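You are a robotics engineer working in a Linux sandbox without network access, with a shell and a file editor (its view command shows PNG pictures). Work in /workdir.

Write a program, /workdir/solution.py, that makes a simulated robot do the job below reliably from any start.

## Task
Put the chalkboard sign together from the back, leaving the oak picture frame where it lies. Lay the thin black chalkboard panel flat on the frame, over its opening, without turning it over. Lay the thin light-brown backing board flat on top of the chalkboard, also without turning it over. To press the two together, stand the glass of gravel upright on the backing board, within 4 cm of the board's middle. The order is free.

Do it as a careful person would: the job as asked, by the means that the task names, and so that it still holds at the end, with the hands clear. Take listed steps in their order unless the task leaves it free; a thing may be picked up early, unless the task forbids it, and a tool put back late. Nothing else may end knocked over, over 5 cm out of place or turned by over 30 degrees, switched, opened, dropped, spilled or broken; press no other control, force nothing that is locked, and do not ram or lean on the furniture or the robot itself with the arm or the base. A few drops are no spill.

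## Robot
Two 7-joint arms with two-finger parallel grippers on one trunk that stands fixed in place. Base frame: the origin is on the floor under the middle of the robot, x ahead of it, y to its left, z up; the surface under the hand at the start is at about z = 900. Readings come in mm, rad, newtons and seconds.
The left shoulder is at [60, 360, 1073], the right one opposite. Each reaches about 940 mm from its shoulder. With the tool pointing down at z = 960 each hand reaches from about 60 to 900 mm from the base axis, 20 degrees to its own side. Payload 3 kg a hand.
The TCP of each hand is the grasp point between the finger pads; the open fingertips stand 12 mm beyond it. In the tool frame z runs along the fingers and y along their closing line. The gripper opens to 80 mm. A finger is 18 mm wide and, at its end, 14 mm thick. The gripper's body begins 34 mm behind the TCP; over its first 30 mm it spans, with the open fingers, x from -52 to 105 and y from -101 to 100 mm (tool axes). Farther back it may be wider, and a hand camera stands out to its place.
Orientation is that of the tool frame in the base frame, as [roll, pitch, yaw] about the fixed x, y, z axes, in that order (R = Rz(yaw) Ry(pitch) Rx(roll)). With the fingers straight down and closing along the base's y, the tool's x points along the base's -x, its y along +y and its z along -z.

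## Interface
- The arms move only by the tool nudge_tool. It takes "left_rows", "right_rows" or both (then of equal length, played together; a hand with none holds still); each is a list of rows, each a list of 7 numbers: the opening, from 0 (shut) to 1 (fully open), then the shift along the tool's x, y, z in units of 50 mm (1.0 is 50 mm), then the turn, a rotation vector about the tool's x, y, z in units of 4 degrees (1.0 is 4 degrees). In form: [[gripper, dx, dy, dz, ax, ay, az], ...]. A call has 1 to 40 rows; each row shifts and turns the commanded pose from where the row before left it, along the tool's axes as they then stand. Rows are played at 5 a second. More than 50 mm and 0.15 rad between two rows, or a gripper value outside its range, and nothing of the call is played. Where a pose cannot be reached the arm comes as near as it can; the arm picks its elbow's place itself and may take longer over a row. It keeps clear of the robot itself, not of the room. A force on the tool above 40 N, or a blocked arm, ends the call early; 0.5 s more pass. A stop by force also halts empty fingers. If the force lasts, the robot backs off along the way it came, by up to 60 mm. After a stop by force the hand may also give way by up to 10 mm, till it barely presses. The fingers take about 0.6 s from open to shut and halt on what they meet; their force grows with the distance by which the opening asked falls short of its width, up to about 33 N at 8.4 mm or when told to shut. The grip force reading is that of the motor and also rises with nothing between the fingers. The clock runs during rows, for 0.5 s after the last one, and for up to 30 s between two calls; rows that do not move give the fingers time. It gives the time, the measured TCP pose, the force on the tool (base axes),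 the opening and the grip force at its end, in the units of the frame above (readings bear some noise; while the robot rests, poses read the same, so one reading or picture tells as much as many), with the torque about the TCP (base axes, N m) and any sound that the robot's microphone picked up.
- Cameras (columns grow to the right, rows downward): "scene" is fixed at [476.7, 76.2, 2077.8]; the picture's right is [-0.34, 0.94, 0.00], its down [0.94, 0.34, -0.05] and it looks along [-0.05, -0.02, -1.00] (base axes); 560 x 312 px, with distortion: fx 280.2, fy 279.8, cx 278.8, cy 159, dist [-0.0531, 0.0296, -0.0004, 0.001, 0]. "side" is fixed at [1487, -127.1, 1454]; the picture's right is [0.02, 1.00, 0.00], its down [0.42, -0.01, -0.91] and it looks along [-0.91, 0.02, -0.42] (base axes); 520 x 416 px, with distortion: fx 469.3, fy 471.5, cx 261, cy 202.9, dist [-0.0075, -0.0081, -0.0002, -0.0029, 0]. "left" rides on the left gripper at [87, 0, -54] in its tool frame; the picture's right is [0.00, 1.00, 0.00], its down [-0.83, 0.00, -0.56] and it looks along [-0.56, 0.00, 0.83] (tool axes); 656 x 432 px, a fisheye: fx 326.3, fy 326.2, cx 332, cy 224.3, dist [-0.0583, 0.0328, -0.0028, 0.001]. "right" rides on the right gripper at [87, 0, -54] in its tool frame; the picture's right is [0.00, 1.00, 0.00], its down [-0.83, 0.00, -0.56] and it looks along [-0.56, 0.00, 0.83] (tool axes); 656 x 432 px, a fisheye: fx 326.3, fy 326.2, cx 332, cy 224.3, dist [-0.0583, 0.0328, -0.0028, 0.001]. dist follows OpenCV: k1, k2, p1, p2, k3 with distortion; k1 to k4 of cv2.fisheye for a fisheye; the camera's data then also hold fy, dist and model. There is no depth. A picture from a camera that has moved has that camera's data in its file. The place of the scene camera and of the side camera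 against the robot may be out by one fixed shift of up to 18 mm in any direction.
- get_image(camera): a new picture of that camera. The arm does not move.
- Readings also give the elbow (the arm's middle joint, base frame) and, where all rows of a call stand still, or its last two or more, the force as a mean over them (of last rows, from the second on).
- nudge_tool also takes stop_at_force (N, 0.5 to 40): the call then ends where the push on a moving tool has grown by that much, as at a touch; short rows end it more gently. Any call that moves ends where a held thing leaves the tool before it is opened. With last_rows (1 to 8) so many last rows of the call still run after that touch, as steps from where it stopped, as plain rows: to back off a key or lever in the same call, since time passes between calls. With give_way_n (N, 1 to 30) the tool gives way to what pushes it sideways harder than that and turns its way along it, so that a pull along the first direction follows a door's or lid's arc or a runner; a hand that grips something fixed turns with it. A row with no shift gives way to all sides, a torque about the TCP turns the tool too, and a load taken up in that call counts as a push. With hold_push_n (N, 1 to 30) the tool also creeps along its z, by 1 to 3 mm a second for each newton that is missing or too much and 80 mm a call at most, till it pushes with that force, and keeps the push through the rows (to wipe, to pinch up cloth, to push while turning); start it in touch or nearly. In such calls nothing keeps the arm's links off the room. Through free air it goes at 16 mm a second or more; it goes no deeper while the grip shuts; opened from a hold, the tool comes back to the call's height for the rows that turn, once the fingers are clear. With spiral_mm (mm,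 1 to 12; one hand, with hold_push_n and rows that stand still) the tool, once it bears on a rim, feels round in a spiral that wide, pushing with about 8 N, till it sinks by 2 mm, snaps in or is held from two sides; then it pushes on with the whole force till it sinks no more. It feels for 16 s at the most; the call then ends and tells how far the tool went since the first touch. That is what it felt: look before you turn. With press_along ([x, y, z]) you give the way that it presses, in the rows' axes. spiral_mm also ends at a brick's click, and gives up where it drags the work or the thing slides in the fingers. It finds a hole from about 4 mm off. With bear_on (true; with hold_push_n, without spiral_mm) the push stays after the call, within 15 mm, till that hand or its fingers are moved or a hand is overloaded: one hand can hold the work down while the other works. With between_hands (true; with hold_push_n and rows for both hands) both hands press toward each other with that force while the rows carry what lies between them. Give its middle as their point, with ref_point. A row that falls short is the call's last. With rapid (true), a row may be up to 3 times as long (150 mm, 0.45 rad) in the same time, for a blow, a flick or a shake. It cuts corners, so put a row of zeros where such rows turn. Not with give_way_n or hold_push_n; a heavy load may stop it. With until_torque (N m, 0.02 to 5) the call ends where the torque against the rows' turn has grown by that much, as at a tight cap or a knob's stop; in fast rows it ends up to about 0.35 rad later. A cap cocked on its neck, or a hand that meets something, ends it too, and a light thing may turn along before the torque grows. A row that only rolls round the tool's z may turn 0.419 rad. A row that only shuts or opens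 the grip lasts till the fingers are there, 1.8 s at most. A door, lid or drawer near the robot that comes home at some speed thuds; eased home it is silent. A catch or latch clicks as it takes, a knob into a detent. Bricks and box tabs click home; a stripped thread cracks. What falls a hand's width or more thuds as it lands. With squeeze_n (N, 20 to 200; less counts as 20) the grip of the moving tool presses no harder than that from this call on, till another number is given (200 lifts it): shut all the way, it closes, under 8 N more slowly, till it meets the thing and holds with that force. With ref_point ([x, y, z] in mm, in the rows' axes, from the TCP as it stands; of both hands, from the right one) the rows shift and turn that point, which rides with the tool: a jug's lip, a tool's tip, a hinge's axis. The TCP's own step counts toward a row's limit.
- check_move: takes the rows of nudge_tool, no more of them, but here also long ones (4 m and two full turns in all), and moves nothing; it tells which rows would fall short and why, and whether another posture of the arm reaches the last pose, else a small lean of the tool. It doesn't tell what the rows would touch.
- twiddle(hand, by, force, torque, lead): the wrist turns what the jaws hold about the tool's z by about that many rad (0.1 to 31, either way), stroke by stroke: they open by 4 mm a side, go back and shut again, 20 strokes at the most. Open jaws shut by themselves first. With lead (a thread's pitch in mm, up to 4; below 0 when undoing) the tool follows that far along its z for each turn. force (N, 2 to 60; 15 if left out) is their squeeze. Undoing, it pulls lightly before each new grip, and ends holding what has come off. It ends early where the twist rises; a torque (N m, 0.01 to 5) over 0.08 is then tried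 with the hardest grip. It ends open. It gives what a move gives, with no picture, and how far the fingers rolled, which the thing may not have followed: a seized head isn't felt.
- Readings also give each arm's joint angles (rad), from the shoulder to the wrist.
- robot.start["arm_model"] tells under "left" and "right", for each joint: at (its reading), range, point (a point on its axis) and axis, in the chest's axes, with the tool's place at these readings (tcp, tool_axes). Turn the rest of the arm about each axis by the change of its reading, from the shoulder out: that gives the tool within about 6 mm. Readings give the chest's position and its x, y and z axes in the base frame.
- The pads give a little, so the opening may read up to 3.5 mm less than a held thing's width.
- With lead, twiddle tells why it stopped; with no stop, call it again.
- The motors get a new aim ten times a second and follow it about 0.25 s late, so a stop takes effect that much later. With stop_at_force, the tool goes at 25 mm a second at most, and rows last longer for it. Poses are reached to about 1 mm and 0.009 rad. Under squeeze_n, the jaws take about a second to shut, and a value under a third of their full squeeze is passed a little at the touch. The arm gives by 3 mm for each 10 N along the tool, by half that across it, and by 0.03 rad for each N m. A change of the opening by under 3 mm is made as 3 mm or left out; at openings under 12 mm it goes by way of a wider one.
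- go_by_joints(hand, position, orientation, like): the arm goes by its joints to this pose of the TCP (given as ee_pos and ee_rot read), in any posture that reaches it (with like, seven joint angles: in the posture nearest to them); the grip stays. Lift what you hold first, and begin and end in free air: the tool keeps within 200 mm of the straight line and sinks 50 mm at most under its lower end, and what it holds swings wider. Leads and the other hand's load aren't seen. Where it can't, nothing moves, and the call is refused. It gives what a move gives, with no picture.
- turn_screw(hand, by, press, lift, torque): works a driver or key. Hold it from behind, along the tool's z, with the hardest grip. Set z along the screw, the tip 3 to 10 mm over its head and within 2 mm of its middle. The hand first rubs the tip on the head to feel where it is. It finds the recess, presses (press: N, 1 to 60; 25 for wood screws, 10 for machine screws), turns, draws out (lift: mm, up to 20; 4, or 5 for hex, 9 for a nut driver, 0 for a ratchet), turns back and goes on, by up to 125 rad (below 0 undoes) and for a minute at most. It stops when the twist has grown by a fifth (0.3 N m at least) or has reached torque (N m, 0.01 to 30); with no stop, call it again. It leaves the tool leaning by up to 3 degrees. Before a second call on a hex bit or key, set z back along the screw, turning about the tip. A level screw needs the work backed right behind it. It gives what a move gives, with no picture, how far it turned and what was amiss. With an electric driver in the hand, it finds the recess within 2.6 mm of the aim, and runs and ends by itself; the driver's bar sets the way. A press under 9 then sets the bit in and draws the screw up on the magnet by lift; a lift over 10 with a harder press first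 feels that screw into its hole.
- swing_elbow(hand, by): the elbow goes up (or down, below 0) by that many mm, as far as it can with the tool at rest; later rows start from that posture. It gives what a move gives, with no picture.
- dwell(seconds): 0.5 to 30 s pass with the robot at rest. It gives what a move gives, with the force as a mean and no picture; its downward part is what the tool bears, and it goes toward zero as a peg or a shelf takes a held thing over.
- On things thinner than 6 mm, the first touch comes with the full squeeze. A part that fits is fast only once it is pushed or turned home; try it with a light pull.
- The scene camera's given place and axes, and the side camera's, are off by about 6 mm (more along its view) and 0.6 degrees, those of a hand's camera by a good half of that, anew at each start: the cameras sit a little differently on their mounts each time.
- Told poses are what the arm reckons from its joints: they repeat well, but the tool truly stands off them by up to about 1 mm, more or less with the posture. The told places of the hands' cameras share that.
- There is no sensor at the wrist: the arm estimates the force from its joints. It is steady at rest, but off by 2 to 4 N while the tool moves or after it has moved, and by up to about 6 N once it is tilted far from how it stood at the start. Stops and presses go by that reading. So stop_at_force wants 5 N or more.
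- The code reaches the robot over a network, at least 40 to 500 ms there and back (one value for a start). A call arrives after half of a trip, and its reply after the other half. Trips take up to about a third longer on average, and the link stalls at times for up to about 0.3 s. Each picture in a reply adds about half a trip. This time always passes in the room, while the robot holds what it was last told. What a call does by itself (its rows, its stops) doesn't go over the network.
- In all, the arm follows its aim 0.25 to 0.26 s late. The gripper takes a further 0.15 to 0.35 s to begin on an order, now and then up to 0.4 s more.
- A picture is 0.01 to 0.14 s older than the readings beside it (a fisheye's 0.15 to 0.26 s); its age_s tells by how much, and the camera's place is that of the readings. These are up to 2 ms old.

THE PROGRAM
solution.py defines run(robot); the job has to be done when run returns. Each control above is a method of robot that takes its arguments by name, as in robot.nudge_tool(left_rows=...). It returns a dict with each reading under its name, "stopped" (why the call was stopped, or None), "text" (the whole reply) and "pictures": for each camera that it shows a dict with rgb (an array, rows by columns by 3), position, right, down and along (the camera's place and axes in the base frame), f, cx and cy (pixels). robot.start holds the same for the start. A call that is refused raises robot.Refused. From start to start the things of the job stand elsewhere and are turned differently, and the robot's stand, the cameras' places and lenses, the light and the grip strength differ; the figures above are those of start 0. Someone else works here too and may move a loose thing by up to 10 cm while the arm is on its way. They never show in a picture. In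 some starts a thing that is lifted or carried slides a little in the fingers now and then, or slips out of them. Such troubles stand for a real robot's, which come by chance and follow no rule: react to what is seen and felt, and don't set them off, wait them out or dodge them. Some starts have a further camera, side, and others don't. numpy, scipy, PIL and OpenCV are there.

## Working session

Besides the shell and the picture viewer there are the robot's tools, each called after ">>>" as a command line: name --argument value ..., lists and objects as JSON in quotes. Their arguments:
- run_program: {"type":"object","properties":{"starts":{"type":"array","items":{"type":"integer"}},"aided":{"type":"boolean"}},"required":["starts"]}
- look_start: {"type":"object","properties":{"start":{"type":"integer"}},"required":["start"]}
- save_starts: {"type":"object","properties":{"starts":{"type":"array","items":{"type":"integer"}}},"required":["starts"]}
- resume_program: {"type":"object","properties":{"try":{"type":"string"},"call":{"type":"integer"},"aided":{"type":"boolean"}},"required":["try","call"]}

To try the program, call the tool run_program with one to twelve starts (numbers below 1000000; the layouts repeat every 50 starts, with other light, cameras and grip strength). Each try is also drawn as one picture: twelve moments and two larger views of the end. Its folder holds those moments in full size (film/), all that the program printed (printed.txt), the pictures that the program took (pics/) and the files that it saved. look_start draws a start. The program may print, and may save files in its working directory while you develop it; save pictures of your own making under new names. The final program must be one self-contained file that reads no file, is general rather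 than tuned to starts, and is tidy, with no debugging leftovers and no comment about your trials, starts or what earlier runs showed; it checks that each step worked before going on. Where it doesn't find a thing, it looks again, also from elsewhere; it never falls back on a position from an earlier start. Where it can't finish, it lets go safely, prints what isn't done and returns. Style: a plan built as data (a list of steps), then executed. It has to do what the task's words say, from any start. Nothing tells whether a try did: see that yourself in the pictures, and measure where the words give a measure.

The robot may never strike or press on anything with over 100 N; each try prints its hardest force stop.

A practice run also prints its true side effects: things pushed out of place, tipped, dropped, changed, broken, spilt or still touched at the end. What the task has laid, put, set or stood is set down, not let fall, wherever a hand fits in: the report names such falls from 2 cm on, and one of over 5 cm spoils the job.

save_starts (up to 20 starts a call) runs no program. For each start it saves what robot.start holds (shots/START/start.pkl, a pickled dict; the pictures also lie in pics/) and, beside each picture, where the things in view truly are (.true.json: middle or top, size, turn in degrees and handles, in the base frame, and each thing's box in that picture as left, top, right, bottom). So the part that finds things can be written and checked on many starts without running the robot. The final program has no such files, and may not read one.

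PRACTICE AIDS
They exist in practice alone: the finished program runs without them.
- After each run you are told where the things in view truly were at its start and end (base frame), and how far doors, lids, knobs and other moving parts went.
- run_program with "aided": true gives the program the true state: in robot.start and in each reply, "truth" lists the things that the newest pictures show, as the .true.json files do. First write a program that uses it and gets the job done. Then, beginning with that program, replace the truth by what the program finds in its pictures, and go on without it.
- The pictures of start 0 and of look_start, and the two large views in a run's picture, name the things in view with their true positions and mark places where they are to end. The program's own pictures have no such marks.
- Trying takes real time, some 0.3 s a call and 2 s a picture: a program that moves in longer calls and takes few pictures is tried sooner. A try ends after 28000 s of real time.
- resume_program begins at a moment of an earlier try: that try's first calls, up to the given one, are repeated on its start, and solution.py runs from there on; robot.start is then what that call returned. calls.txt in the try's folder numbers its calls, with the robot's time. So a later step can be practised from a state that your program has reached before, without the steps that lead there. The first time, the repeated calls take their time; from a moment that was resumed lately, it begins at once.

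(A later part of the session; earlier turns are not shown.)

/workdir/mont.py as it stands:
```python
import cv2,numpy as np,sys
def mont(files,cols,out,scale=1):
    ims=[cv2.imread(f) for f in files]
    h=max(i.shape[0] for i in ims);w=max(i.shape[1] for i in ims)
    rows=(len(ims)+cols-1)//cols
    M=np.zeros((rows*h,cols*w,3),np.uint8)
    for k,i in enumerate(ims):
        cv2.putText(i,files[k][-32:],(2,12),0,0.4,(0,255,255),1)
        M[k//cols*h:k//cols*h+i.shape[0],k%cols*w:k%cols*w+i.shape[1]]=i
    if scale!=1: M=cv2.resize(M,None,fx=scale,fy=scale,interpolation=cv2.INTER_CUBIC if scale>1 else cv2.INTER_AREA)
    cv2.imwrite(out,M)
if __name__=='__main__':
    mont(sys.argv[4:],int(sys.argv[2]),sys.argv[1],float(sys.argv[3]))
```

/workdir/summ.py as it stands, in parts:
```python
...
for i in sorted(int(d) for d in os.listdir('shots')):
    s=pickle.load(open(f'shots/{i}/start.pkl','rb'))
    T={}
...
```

View /workdir/v/a.png

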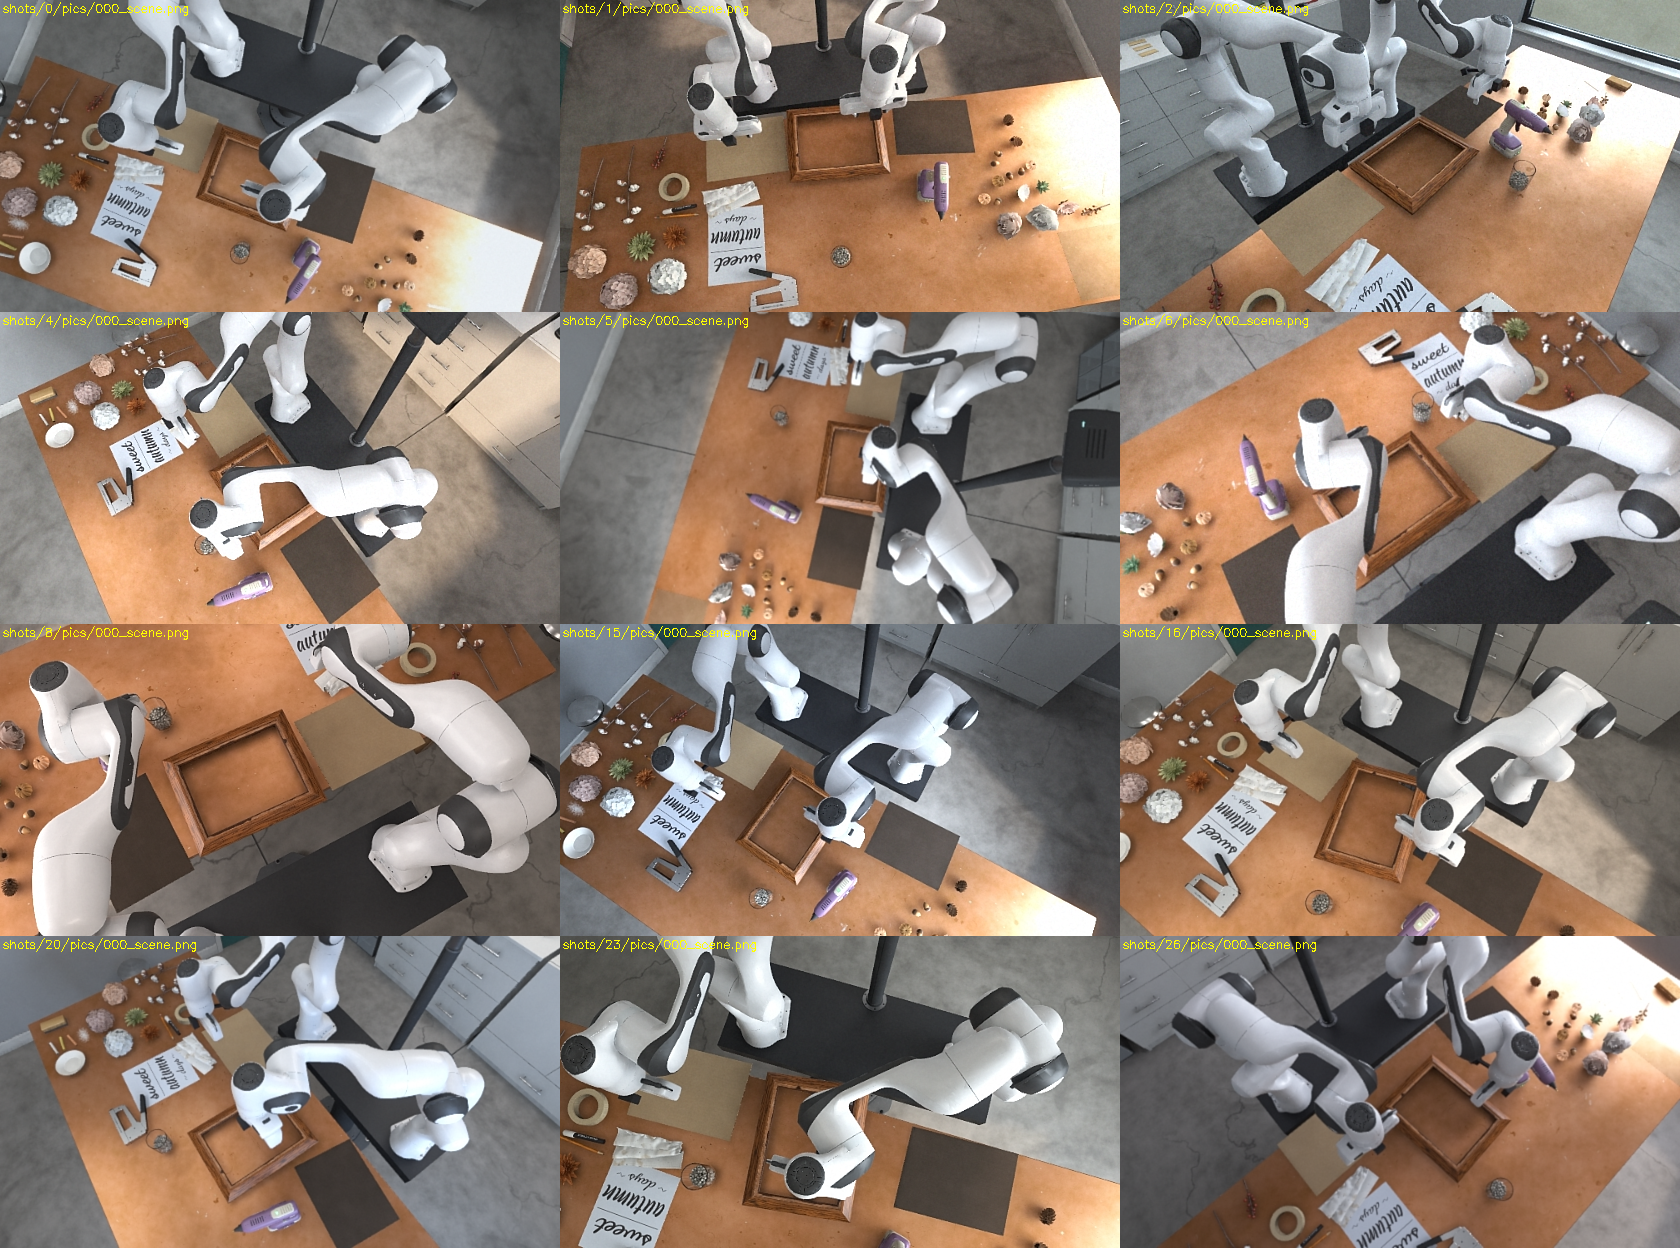

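View /workdir/v/b.png

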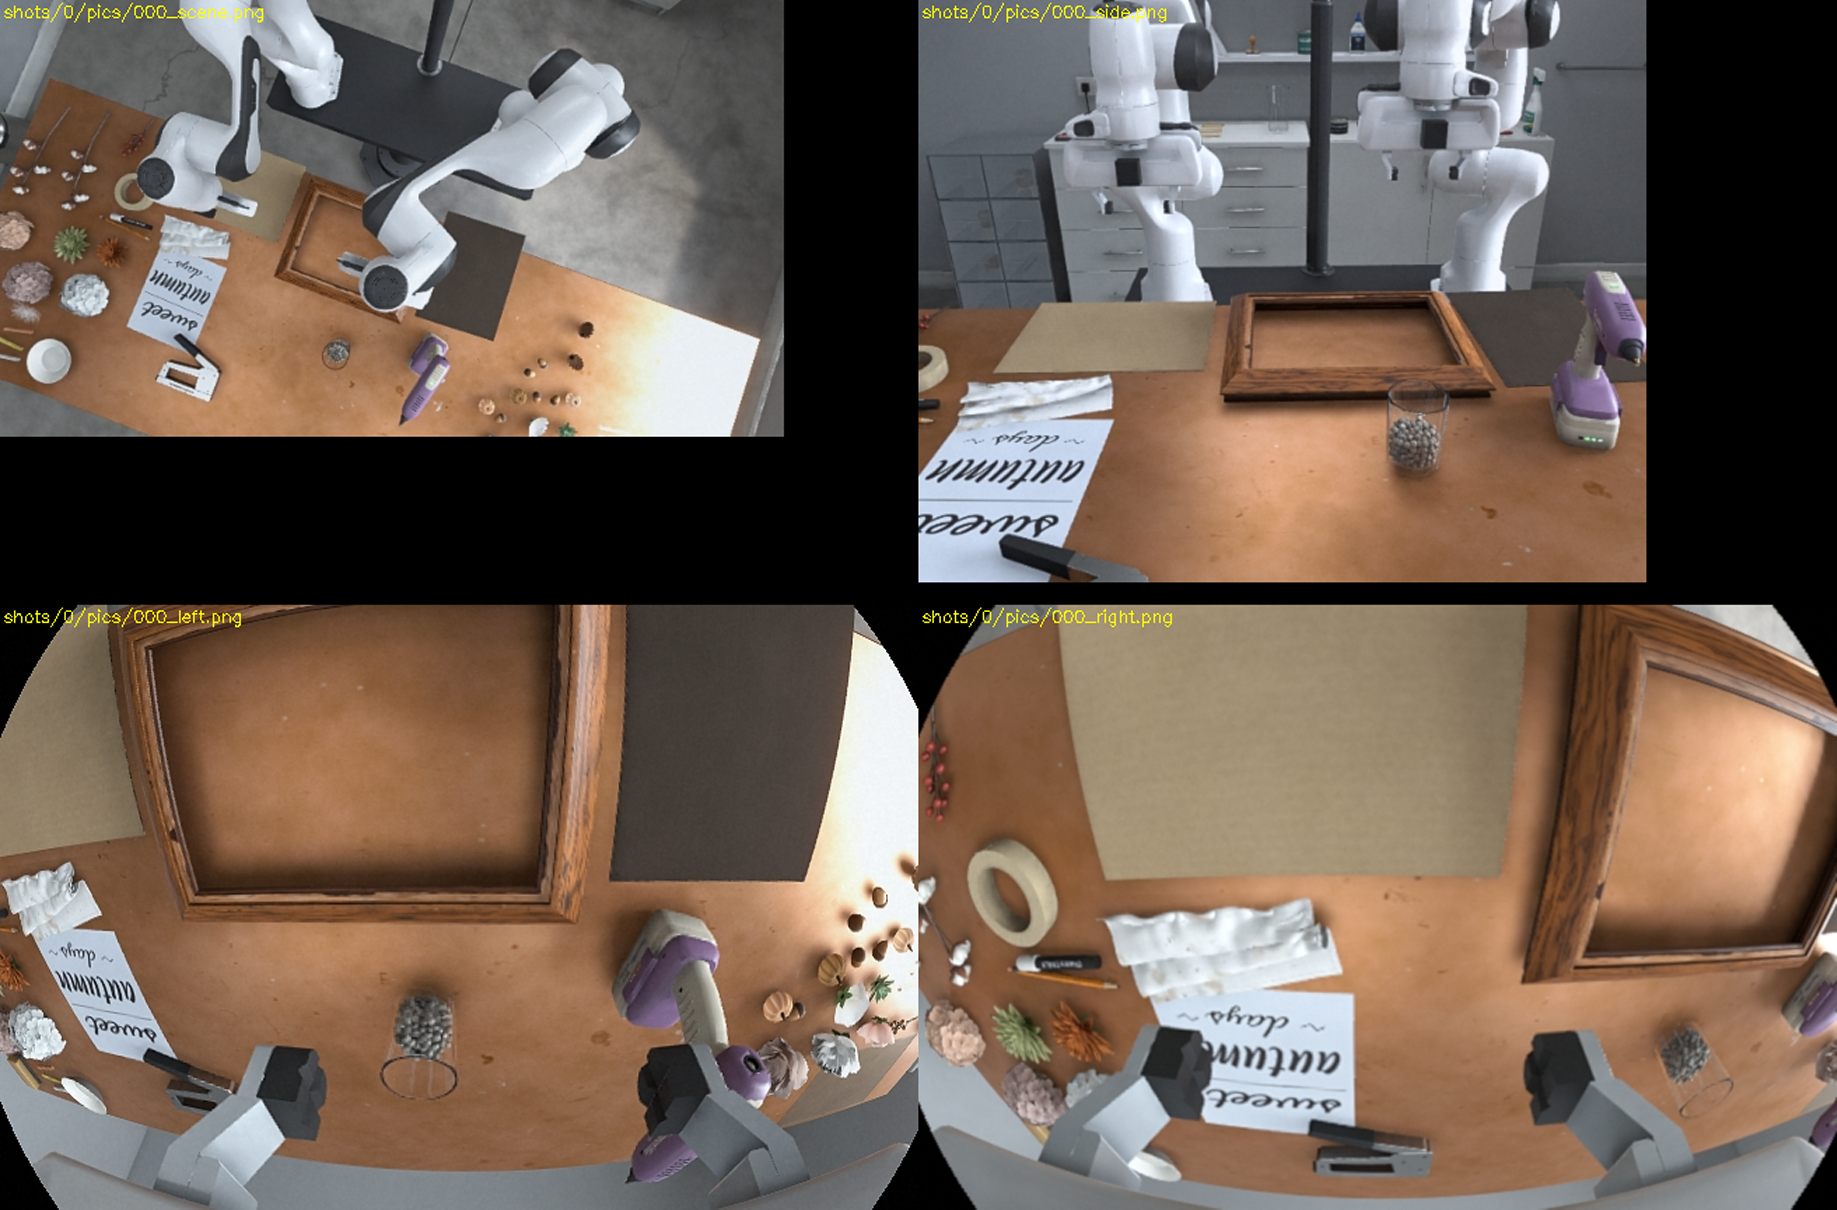

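```bash
cd /workdir; mkdir -p dev; cat > dev/base.py <<'E'
import numpy as np, cv2, pickle
from scipy.spatial.transform import Rotation as Rot
np.set_printoptions(precision=2,suppress=True,linewidth=160)
def unit(v):
    v=np.asarray(v,float); return v/np.linalg.norm(v)
def Rz(a): return Rot.from_euler('z',a).as_matrix()
def down(yaw=0): return Rz(yaw)@np.diag([-1.,1,-1])
def axes(z,y):
    z=unit(z); y=np.asarray(y,float); y=unit(y-z*(y@z)); return np.column_stack([np.cross(y,z),y,z])
class B:
    def __init__(s,robot):
        s.r=robot; s.last=robot.start; s.grip={h:min(1,s.last[h+'_gripper_width']/80) for h in('left','right')}; s.n=0
    def pose(s,h):
        return np.array(s.last[h+'_ee_pos'],float),Rot.from_euler('xyz',s.last[h+'_ee_rot']).as_matrix()
    def rows(s,h,way,grip=None,step=40,ang=0.12):
        p,R=s.pose(h); g=s.grip[h] if grip is None else grip; rows=[]
        for p1,R1 in way:
            p1=np.asarray(p1,float); R1=R if R1 is None else R1
            w=Rot.from_matrix(R.T@R1).as_rotvec(); n=max(1,int(np.ceil(max(np.linalg.norm(p1-p)/step,np.linalg.norm(w)/ang))))
            d=(p1-p)/n
            for k in range(n):
                rows.append([g,*(R.T@d/50),*(w/n/np.radians(4))]); R=R@Rot.from_rotvec(w/n).as_matrix()
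            p=p1
        return [[float(x) for x in r] for r in rows]
    def move(s,h,way,grip=None,step=40,ang=0.12,**k):
        rows=s.rows(h,way,grip,step,ang)
        if grip is not None: s.grip[h]=grip
        for i in range(0,len(rows),40):
            s.last=s.r.nudge_tool(**{h+'_rows':rows[i:i+40]},**k)
            if s.last['stopped']: break
        s.show(h); return s.last
    def hold(s,h,grip,n=4,**k):
        s.grip[h]=grip; s.last=s.r.nudge_tool(**{h+'_rows':[[grip,0,0,0,0,0,0]]*n},**k); s.show(h)
    def joints(s,h,p,R,like=None):
        k={} if like is None else {'like':[float(x) for x in like]}
        s.last=s.r.go_by_joints(hand=h,position=[float(x) for x in p],orientation=[float(x) for x in Rot.from_matrix(R).as_euler('xyz')],**k); s.show(h)
    def show(s,h):
        l=s.last; print(h,'t',l['time'],'p',l[h+'_ee_pos'],'r',l[h+'_ee_rot'],'F',l[h+'_contact_force'],'T',l[h+'_ft_torque'],'w',l[h+'_gripper_width'],l[h+'_finger_force'],'q',l[h+'_joint angles'],'stop',l['stopped'])
    def pic(s,c,name=None):
        r=s.r.get_image(camera=c); p=r['pictures'][c]
        if name: pickle.dump((p,r.get('truth')),open(name+'.pkl','wb')); cv2.imwrite(name+'.png',p['rgb'][...,::-1])
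        return p
    def truth(s,name):
        for c in ('scene','side','left','right'):
            try: r=s.r.get_image(camera=c)
            except Exception: continue
            for t in r.get('truth',[]):
                if t['name']==name: return t
E
cat > dev/e1.py <<'E'
def run(robot):
    b=B(robot)
    print(robot.start.get('truth'))
    r=b.move('left',[([530,0,1250],down())]); print(r['text']); print(r.keys(), r['pictures'].keys())
    b.pic('left','top')
    b.move('left',[([620,0,1050],down())]); b.pic('left','near')
    b.move('left',[([620,140,1020],down())]); b.pic('left','corner')
    b.hold('left',0)
    b.pic('left','shut')
    for x in (620,640,648,655,662,669,676,683,690,700):
        b.move('left',[([x,0,962],down())])
        b.move('left',[([x,0,905],down())],step=3,stop_at_force=5)
        b.last=robot.dwell(seconds=0.5); b.show('left')
        p,R=b.pose('left'); b.move('left',[([p[0],0,965],down())])
    b.move('left',[([500,120,1100],down())])
    b.move('right',[([520,-130,1150],down(np.pi/2))]); b.pic('right','other')
    b.pic('side','side')
E
cat dev/base.py dev/e1.py > solution.py
```

```text
(no output)
```

>>> run_program --starts '[0]' --aided true

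```text
start 0: the program ran to its end; ended at 66 s after 52 calls; force stops 0; side effects: none; picture: runs/003_start0/film.png
truly, at the start (base frame, mm): chalkboard panel middle [483.0, 349.0, 901.0], turned -88.0 degrees; oak picture frame middle [530.0, 0.0, 921.0], turned 0.0 degrees; backing board middle [470.0, -400.0, 901.0], turned -180.0 degrees; glass of gravel middle [818.0, 54.0, 950.0], turned 143.0 degrees; cotton rag middle [667.0, -472.0, 907.0], its own corners [[623.0, -385.0, 907.0], [632.0, -588.0, 909.0], [744.0, -560.0, 901.0], [693.0, -358.0, 901.0]], 44% lying open; cordless glue gun middle [793.0, 293.0, 1025.0], turned -14.0 degrees; glue gun trigger middle [771.0, 298.0, 1038.0], slid to -0.0 (shut 0.0, open 14.0); battery pack middle [746.0, 304.0, 923.0], turned -14.0 degrees; lettering sheet middle [855.0, -462.0, 900.0], its own corners [[719.0, -349.0, 900.0], [712.0, -565.0, 900.0], [991.0, -574.0, 900.0], [998.0, -359.0, 900.0]], 100% lying open; masking tape middle [600.0, -695.0, 912.0], turned -70.0 degrees; chalk marker middle [689.0, -670.0, 908.0], turned 2.0 degrees
truly, at the end (base frame, mm): chalkboard panel middle [483.0, 349.0, 901.0], turned -88.0 degrees; oak picture frame middle [530.0, 0.0, 921.0], turned 0.0 degrees; backing board middle [470.0, -400.0, 901.0], turned -180.0 degrees; glass of gravel middle [818.0, 54.0, 950.0], turned 143.0 degrees; cordless glue gun middle [793.0, 293.0, 1025.0], turned -14.0 degrees; glue gun trigger middle [771.0, 298.0, 1038.0], slid to -0.0 (shut 0.0, open 14.0); battery pack middle [746.0, 304.0, 923.0], turned -14.0 degrees; cotton rag middle [667.0, -472.0, 907.0], its own corners [[623.0, -385.0, 907.0], [632.0, -588.0, 909.0], [744.0, -560.0, 901.0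], [693.0, -358.0, 901.0]], 44% lying open
truly, parts that move: glue gun trigger slides from 0 (shut) to 14 (open) mm: -0 at the start, -0 to -0 on the way, -0 at the end; staple gun lever turns from 0 (shut) to 25 (open) degrees: -0 at the start, -0 to -0 on the way, -0 at the end
as asked; the commanded pose now lies on the row's line, as far along as the tool got
left t 46.6 p [683.1, 0.4, 944.0] r [3.141, -0.004, -3.141] F [0.1, 1.4, 0.1] T [-0.08, -0.01, 0.04] w 0.0 24.0 q [0.424, 0.661, 0.127, 1.436, -0.087, 1.051, 0.571] stop None
left t 47.6 p [682.8, -0.5, 965.6] r [3.141, 0.005, -3.14] F [-0.3, 0.9, -1.0] T [0.06, -0.04, -0.01] w 0.0 23.8 q [0.428, 0.635, 0.127, 1.428, -0.089, 1.08, 0.572] stop None
left t 48.4 p [689.5, 0.0, 961.6] r [-3.138, -0.003, 3.142] F [-1.0, 0.3, -0.1] T [0.04, -0.32, -0.01] w 0.0 24.1 q [0.422, 0.663, 0.129, 1.389, -0.084, 1.096, 0.562] stop None
left t 51.0 p [690.1, 0.1, 938.9] r [-3.138, -0.003, 3.142] F [1.6, 0.6, 1.5] T [0.0, 0.04, -0.05] w 0.0 24.5 q [0.424, 0.689, 0.126, 1.407, -0.087, 1.054, 0.565] stop stopped in row 10 (left hand): the force on the tool changed by as much as was asked; the commanded pose now lies on the row's line, as far along as the tool got
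left t 52.1 p [690.0, -0.0, 939.0] r [-3.138, -0.003, 3.142] F [0.9, 0.7, 1.2] T [0.0, 0.01, -0.05] w 0.0 23.9 q [0.424, 0.688, 0.126, 1.407, -0.087, 1.052, 0.565] stop None
left t 52.9 p [690.4, 0.1, 964.7] r [-3.142, 0.005, -3.142] F [0.1, 0.8, 0.6] T [0.01, -0.21, -0.22] w 0.0 24.0 q [0.426, 0.658, 0.126, 1.391, -0.089, 1.094, 0.567] stop None
left t 53.7 p [699.5, -0.1, 962.5] r [3.138, -0.006, -3.142] F [-0.8, 0.3, 1.4] T [0.02, -0.16, -0.16] w 0.0 24.2 q [0.424, 0.698, 0.122, 1.326, -0.089, 1.129, 0.557] stop None
left t 58.3 p [699.3, 0.4, 911.1] r [3.14, 0.0, -3.142] F [0.4, 1.3, 2.8] T [-0.05, 0.0, 0.01] w 0.0 23.7 q [0.426, 0.75, 0.117, 1.374, -0.096, 1.023, 0.56] stop stopped in row 20 (left hand): the force on the tool changed by as much as was asked; the commanded pose now lies on the row's line, as far along as the tool got
left t 59.4 p [699.3, 0.3, 911.1] r [3.14, 0.002, -3.142] F [0.2, 1.1, 2.3] T [-0.05, -0.01, 0.01] w 0.0 24.4 q [0.426, 0.75, 0.117, 1.374, -0.096, 1.023, 0.562] stop None
left t 60.4 p [699.4, -0.2, 965.0] r [3.14, 0.002, -3.142] F [0.6, 1.1, -1.5] T [-0.06, -0.09, -0.1] w 0.0 23.9 q [0.426, 0.691, 0.12, 1.333, -0.087, 1.122, 0.557] stop None
left t 62.4 p [499.6, 120.6, 1099.6] r [-3.142, 0.004, 3.141] F [-0.2, -0.1, 0.9] T [0.09, -0.24, -0.08] w 0.0 24.1 q [0.358, -0.166, 0.136, 2.183, 0.023, 1.119, 0.482] stop None
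right t 65.8 p [519.2, -130.0, 1149.7] r [-3.141, -0.005, -1.569] F [-0.8, 0.1, -1.8] T [-0.23, 0.0, 0.15] w 80.1 0.1 q [0.302, -0.148, 0.154, 2.033, 0.019, 1.257, -1.124] stop None
```

```bash
cd /workdir; ls runs/003_start0 runs/003_start0/pics | head -40; ls runs/003_start0/pics | wc -l; sed -n 2,30p runs/003_start0/printed.txt | cut -c1-300; grep -A1 "stopped in" runs/003_start0/printed.txt | grep -v "stopped in" | cut -c1-100; cd runs/003_start0; python3 ../../mont.py ../../v/a.png 2 1.3 top.png near.png corner.png shut.png other.png side.png
```

```text
runs/003_start0:
calls.txt
corner.pkl
corner.png
film
film.png
near.pkl
near.png
other.pkl
other.png
pics
printed.txt
shut.pkl
shut.png
side.pkl
side.png
solution.py
top.pkl
top.png

runs/003_start0/pics:
000_left.json
000_left.png
000_right.json
000_right.png
000_scene.json
000_scene.png
000_side.json
000_side.png
002_left.json
002_left.png
004_left.json
004_left.png
006_left.json
006_left.png
009_left.json
009_left.png
062_right.json
062_right.png
063_side.json
20
left t 1.2 p [529.9, -0.4, 1250.1] r [3.138, -0.002, 3.141] F [-0.2, 2.7, 0.2] T [-0.2, -0.1, -0.2] w 80.1 0.2 q [0.476, 0.126, 0.197, 1.452, -0.026, 1.571, 0.67] stop None
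time: 1.2
left_ee_pos: [529.9, -0.4, 1250.1]
left_ee_rot: [3.138, -0.002, 3.141]
left_contact_force: [-0.2, 2.7, 0.2]
left_ft_torque: [-0.2, -0.1, -0.2]
left_gripper_width: 80.1
left_finger_force: 0.2
left_joint angles: [0.476, 0.126, 0.197, 1.452, -0.026, 1.571, 0.67]
left_elbow: [159.0, 291.0, 1375.9]
right_ee_pos: [512.7, -328.8, 1147.5]
right_ee_rot: [-3.142, 0.0, -3.142]
right_contact_force: [0.4, 0.9, 0.4]
right_ft_torque: [-0.02, -0.12, 0.14]
right_gripper_width: 80.1
right_finger_force: 0.0
right_joint angles: [-0.012, -0.332, 0.072, 2.225, 0.024, 1.248, 0.047]
right_elbow: [34.9, -354.0, 1398.9]
left joints allow a turn about the tool's z of: [4.363, -1.396]
chest position: [-0.1, 0.1, 1072.9]
chest axes: [[1.0, 0.0, 0.0], [0.0, 1.0, -0.0002], [0.0, 0.0002, 1.0]]
dict_keys(['stopped', 'text', 'time', 'left_ee_pos', 'left_ee_rot', 'left_contact_force', 'left_ft_torque', 'left_gripper_width', 'left_finger_force', 'left_joint angles', 'left_elbow', 'right_ee_pos', 'right_ee_rot', 'right_contact_force', 'right_ft_torque', 'right_gripper_width', 'right_finger_for
left t 3.1 p [619.9, -0.1, 1050.8] r [-3.14, 0.004, 3.14] F [-0.2, 0.8, -0.3] T [0.15, -0.17, -0.05] w 80.1 0.0 q [0.435, 0.38, 0.161, 1.609, -0.065, 1.154, 0.607] stop None
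left t 4.7 p [619.1, 139.7, 1019.8] r [-3.137, 0.004, 3.138] F [0.1, -0.1, -0.3] T [0.16, 0.0, -0.03] w 80.1 0.1 q [0.283, 0.204, 0.098, 1.943, -0.019, 0.99, 0.384] stop None
left t 7.1 p [619.9, 139.2, 1019.0] r [-3.136, -0.002, -3.138] F [0.2, 1.5, -0.6] T [-0.05, 0.02, -0.13] w 0.0 23.7 q [0.283, 0.209, 0.096, 1.934, -0.017, 0.998, 0.391] stop None
left t 8.7 p [620.5, 0.6, 962.0] r [3.135, 0.0, 3.14] F [-0.3, 1.6, 1.4] T [0.09, -0.14, -0.09] w 0.0 23.9 q [0.443, 0.469, 0.148, 1.705, -0.087, 0.976, 0.623] stop None
left t 13.4 p [620.2, 0.5, 911.4] r [-3.138, 0.002, 3.14] F [-0.1, -0.3, 1.7] T [0.2, -0.13, 0.13] w 0.0 23.8 q [0.443, 0.536, 0.143, 1.744, -0.093, 0.866, 0.625] stop stopped in row 20 (left hand): the force on the tool changed by as much as was asked; the commanded pose now lies on the row's line,
left t 14.5 p [620.2, 0.5, 911.4] r [-3.138, 0.002, 3.14] F [-0.3, -0.1, 1.6] T [0.17, -0.12, 0.12] w 0.0 24.1 q [0.443, 0.534, 0.143, 1.745, -0.093, 0.866, 0.625] stop None
left t 15.5 p [619.9, -0.0, 964.9] r [-3.136, 0.002, 3.14] F [0.5, 0.5, -1.0] T [0.12, 0.02, -0.03] w 0.0 23.8 q [0.438, 0.461, 0.152, 1.716, -0.079, 0.969, 0.618] stop None
left t 14.5 p [620.2, 0.5, 911.4] r [-3.138, 0.002, 3.14] F [-0.3, -0.1, 1.6] T [0.17, -0.12, 0.12] 
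--
left t 19.3 p [640.3, 0.7, 947.9] r [3.135, -0.004, -3.141] F [-0.1, 0.7, 0.6] T [-0.09, -0.11, 0.08
--
left t 23.7 p [648.3, 0.0, 952.9] r [-3.14, -0.002, -3.142] F [-0.8, 1.6, 2.1] T [-0.05, -0.16, 0.08
--
left t 28.1 p [654.8, -0.4, 952.9] r [-3.14, -0.002, 3.141] F [-0.5, 0.0, 1.9] T [0.07, -0.06, 0.03]
--
left t 32.5 p [661.6, 0.3, 953.0] r [3.14, 0.005, -3.141] F [0.0, 1.1, 0.9] T [0.12, -0.04, 0.03] w 
--
left t 36.9 p [669.9, -0.4, 953.0] r [-3.14, -0.002, -3.142] F [0.4, 0.0, 0.8] T [0.16, -0.23, -0.02
--
left t 41.6 p [676.3, -0.3, 949.2] r [-3.14, -0.002, -3.141] F [-0.1, 0.4, 0.9] T [0.07, -0.15, 0.02
--
left t 46.6 p [683.1, 0.4, 944.0] r [3.141, -0.004, -3.141] F [0.1, 1.4, 0.1] T [-0.08, -0.01, 0.04]
--
left t 52.1 p [690.0, -0.0, 939.0] r [-3.138, -0.003, 3.142] F [0.9, 0.7, 1.2] T [0.0, 0.01, -0.05] 
--
left t 59.4 p [699.3, 0.3, 911.1] r [3.14, 0.002, -3.142] F [0.2, 1.1, 2.3] T [-0.05, -0.01, 0.01] w
```

View /workdir/v/a.png

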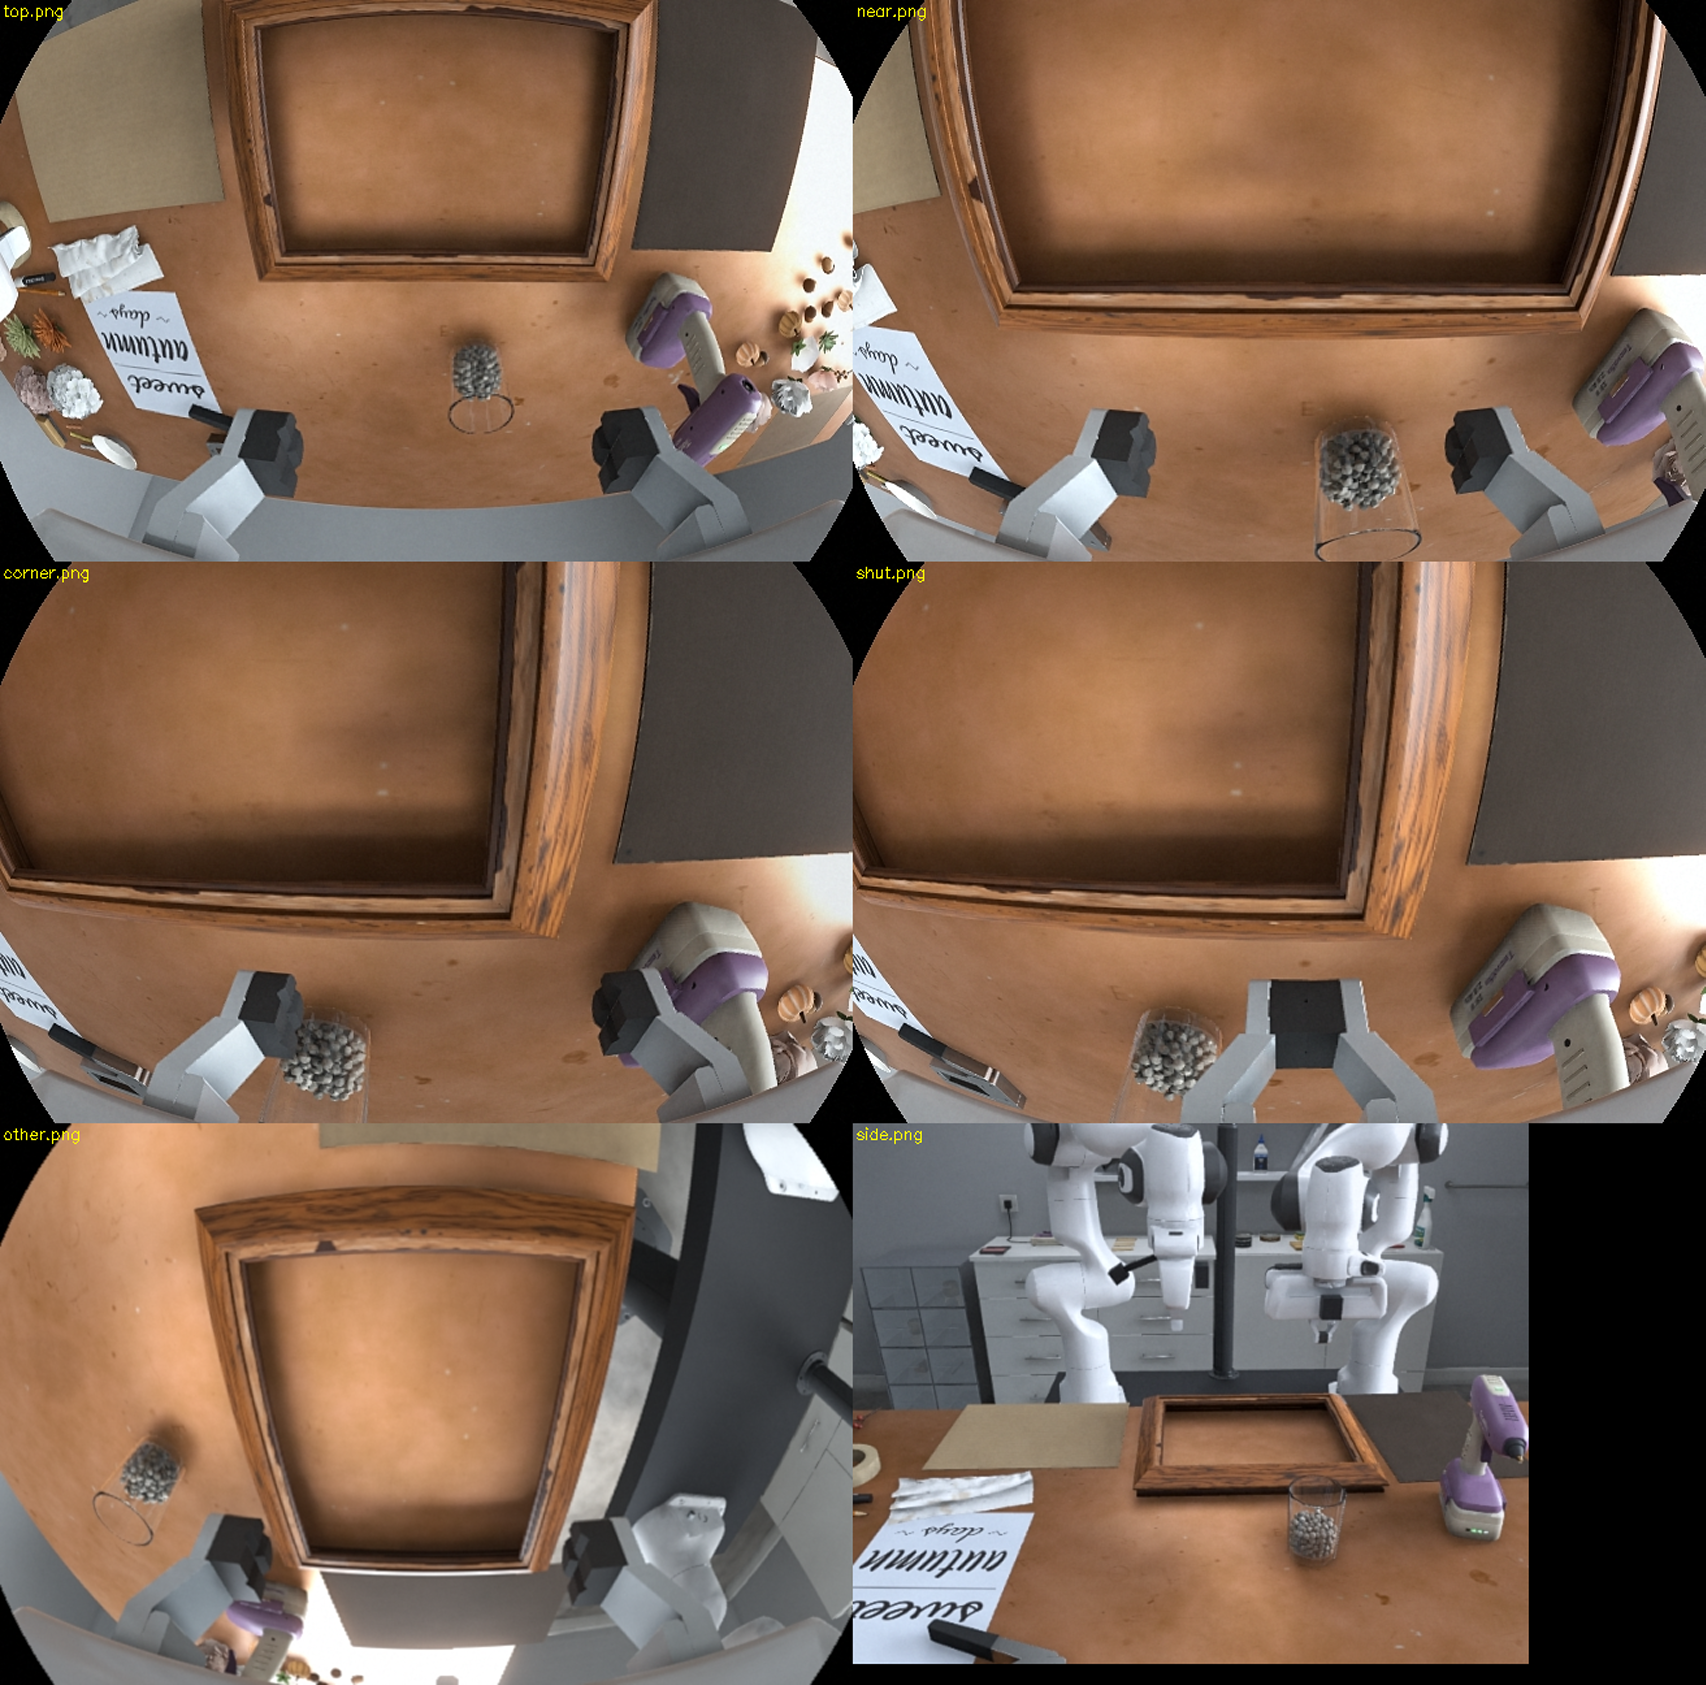

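```bash
cd /workdir; cat > dev/cam.py <<'E'
import numpy as np, cv2
def project(pic,P):
    d=np.asarray(P,float)-pic['position']
    x,y,z=d@pic['right'],d@pic['down'],d@pic['along']; k=pic['dist']
    if pic['model']=='fisheye':
        r=np.hypot(x,y)+1e-9; t=np.arctan2(r,z); t2=t*t
        s=t*(1+t2*(k[0]+t2*(k[1]+t2*(k[2]+t2*k[3]))))/r; u,v=x*s,y*s; ok=t<1.02
    else:
        ok=z>1; z=np.where(ok,z,1); x=x/z;y=y/z; r2=x*x+y*y; g=1+r2*(k[0]+r2*(k[1]+r2*k[4])); ok&=r2<2
        u=x*g+2*k[2]*x*y+k[3]*(r2+2*x*x); v=y*g+k[2]*(r2+2*y*y)+2*k[3]*x*y
    u=pic['f']*u+pic['cx']; v=pic['fy']*v+pic['cy']; h,w=pic['rgb'].shape[:2]
    return u,v,ok&(u>=0)&(v>=0)&(u<=w-1)&(v<=h-1)
def ortho(pic,x0,x1,y0,y1,z,res):
    X,Y=np.meshgrid(np.arange(x0,x1,res),np.arange(y0,y1,res),indexing='ij')
    u,v,ok=project(pic,np.stack([X,Y,np.full_like(X,z,dtype=float)],-1))
    im=cv2.remap(pic['rgb'],u.astype('f4'),v.astype('f4'),cv2.INTER_CUBIC); im[~ok]=0
    return im
E
python3 - <<'E'
import sys;sys.path.insert(0,'dev')
from cam import *; import pickle
out=[]
for n,z in(('corner',942),('top',942)):
    p,_=pickle.load(open(f'runs/003_start0/{n}.pkl','rb'))
    im=ortho(p,580,720,110,230,z,0.15)[...,::-1].copy()
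    for x in range(580,720,10): cv2.putText(im,str(x-530),(0,int((x-580)/.15)),0,0.4,(0,255,255)); cv2.line(im,(25,int((x-580)/.15)),(60,int((x-580)/.15)),(0,255,255))
    for y in range(110,230,10): cv2.putText(im,str(y),(int((y-110)/.15),12),0,0.4,(0,255,255)); cv2.line(im,(int((y-110)/.15),15),(int((y-110)/.15),50),(0,255,255))
    out.append(im)
cv2.imwrite('v/a.png',np.hstack(out))
E
```

```text
(no output)
```

View /workdir/v/a.png

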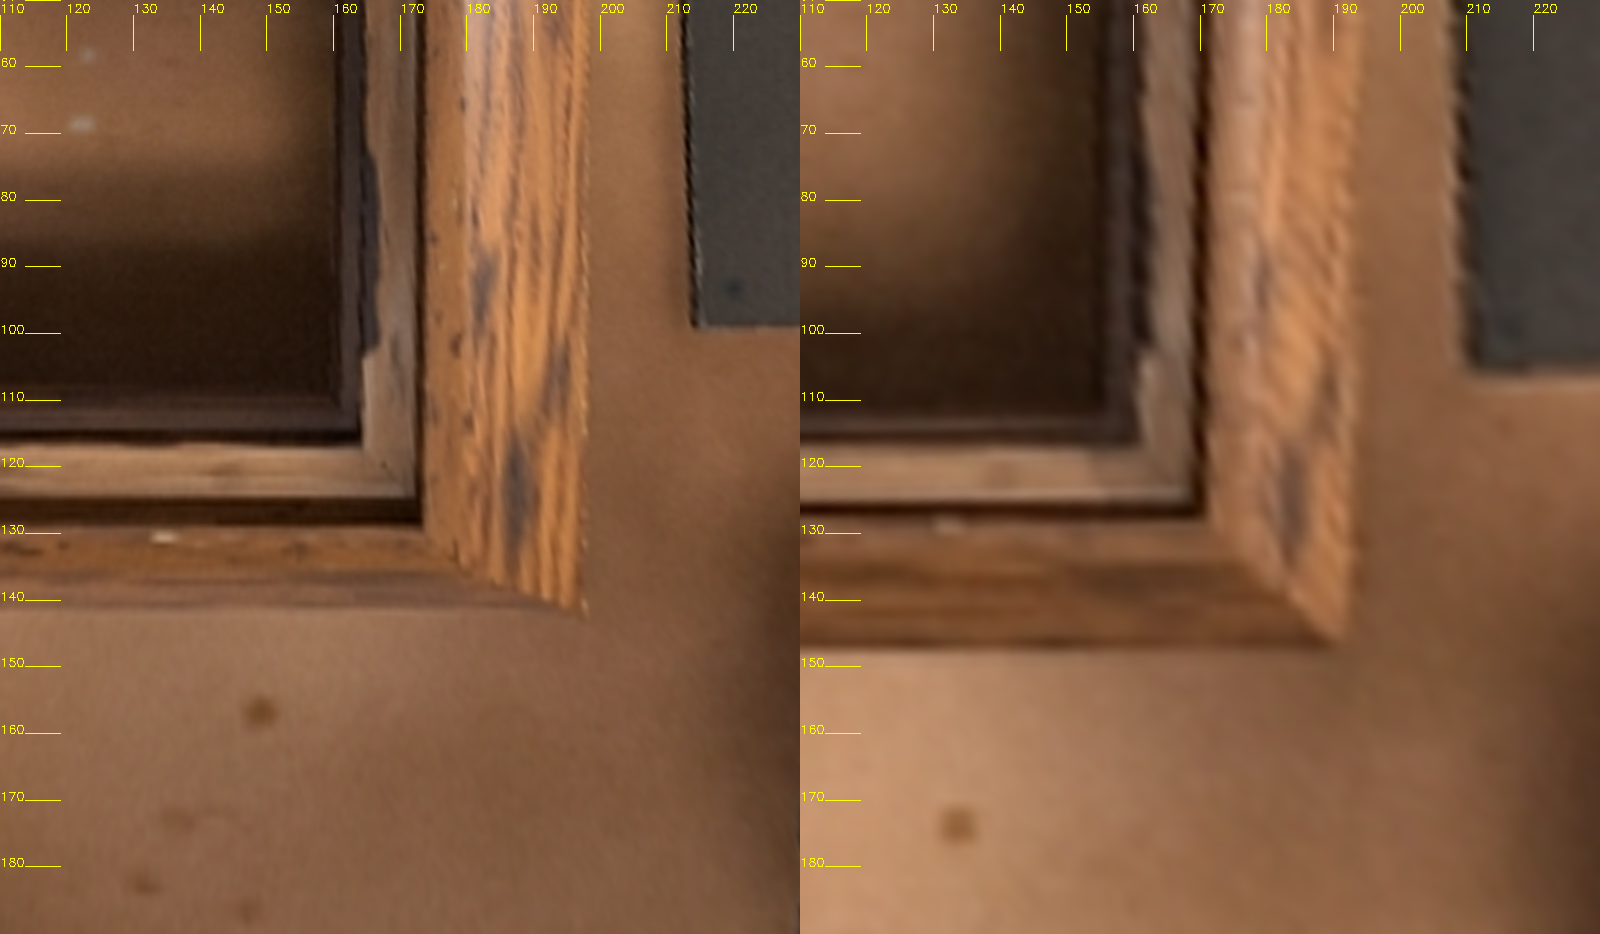

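```bash
cd /workdir; cat > dev/kin.py <<'E'
import numpy as np
from scipy.spatial.transform import Rotation as Rot
class Arm:
    def __init__(s,start,h):
        m=start['arm_model'][h]; c=np.array(start['chest position'])
        s.q0=np.array(m['at']); s.lim=np.array(m['range']); s.pt=np.array(m['point'])+c; s.ax=np.array(m['axis']); s.ax/=np.linalg.norm(s.ax,axis=1)[:,None]
        s.p0=np.array(m['tcp'])+c; s.R0=Rot.from_matrix(np.array(m['tool_axes']).T).as_matrix()
        s.K=np.array([np.cross(np.eye(3),a) for a in s.ax]); s.K2=s.K@s.K
    def fk(s,q):
        q=np.atleast_2d(q); n=len(q); d=q-s.q0
        R=np.tile(np.eye(3),(n,1,1)); t=np.zeros((n,3)); P=np.empty((n,7,3)); A=np.empty((n,7,3))
        for j in range(7):
            P[:,j]=R@s.pt[j]+t; A[:,j]=R@s.ax[j]
            R=R@(np.eye(3)+np.sin(d[:,j,None,None])*s.K[j]+(1-np.cos(d[:,j,None,None]))*s.K2[j]); t=P[:,j]-R@s.pt[j]
        return R@s.p0+t,R@s.R0,P,A
    def ik(s,p,R,q,it=60,margin=0.05):
        q=np.array(np.atleast_2d(q),float)
        for _ in range(it):
            pp,RR,P,A=s.fk(q)
            e=np.concatenate([(p-pp)/300,Rot.from_matrix(R@RR.transpose(0,2,1)).as_rotvec()],1)
            J=np.concatenate([np.cross(A,pp[:,None]-P)/300,A],2).transpose(0,2,1)
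            dq=(J.transpose(0,2,1)@np.linalg.solve(J@J.transpose(0,2,1)+1e-3*np.eye(6),e[...,None]))[...,0]
            dq*=np.minimum(1,0.4/np.abs(dq).max(1,keepdims=True).clip(1e-9))
            q=np.clip(q+dq,s.lim[:,0]+margin,s.lim[:,1]-margin)
        return q,np.linalg.norm(e,axis=1)<0.004
E
python3 - <<'E'
import sys;sys.path.insert(0,'dev')
from cam import *; from kin import *; import pickle
s=pickle.load(open('shots/0/start.pkl','rb'))
a=Arm(s,'left'); print(a.fk([0.422, 0.663, 0.129, 1.389, -0.084, 1.096, 0.562])[:2])
a=Arm(s,'right'); print(a.fk([0.302, -0.148, 0.154, 2.033, 0.019, 1.257, -1.124])[:2])
out=[]
for i in (1,5,20):
    s=pickle.load(open(f'shots/{i}/start.pkl','rb'))
    im=ortho(s['pictures']['scene'],-100,900,-1000,1000,900,1.6)[...,::-1].copy()
    for x in range(-100,900,100): cv2.putText(im,str(x),(0,int((x+100)/1.6)),0,0.4,(0,255,255)); cv2.line(im,(0,int((x+100)/1.6)),(2000,int((x+100)/1.6)),(0,155,155))
    for y in range(-1000,1000,100): cv2.putText(im,str(y),(int((y+1000)/1.6),12),0,0.4,(0,255,255)); cv2.line(im,(int((y+1000)/1.6),15),(int((y+1000)/1.6),700),(0,155,155))
    out.append(im)
cv2.imwrite('v/a.png',np.vstack(out[:2]))
E
```

```text
(array([[ 6.89619893e+02, -2.17953306e-01,  9.61825222e+02]]), array([[[-9.99994943e-01,  4.54830501e-04, -3.14744873e-03],
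        [ 4.65694721e-04,  9.99993934e-01, -3.45188260e-03],
        [ 3.14585962e-03, -3.45333089e-03, -9.99989089e-01]]]))
(array([[ 519.29217009, -130.0778733 , 1149.40151143]]), array([[[ 1.74894843e-03, -9.99998468e-01,  6.76715117e-05],
        [-9.99985833e-01, -1.74926654e-03, -5.02726481e-03],
        [ 5.02737549e-03, -5.88781260e-05, -9.99987361e-01]]]))
```

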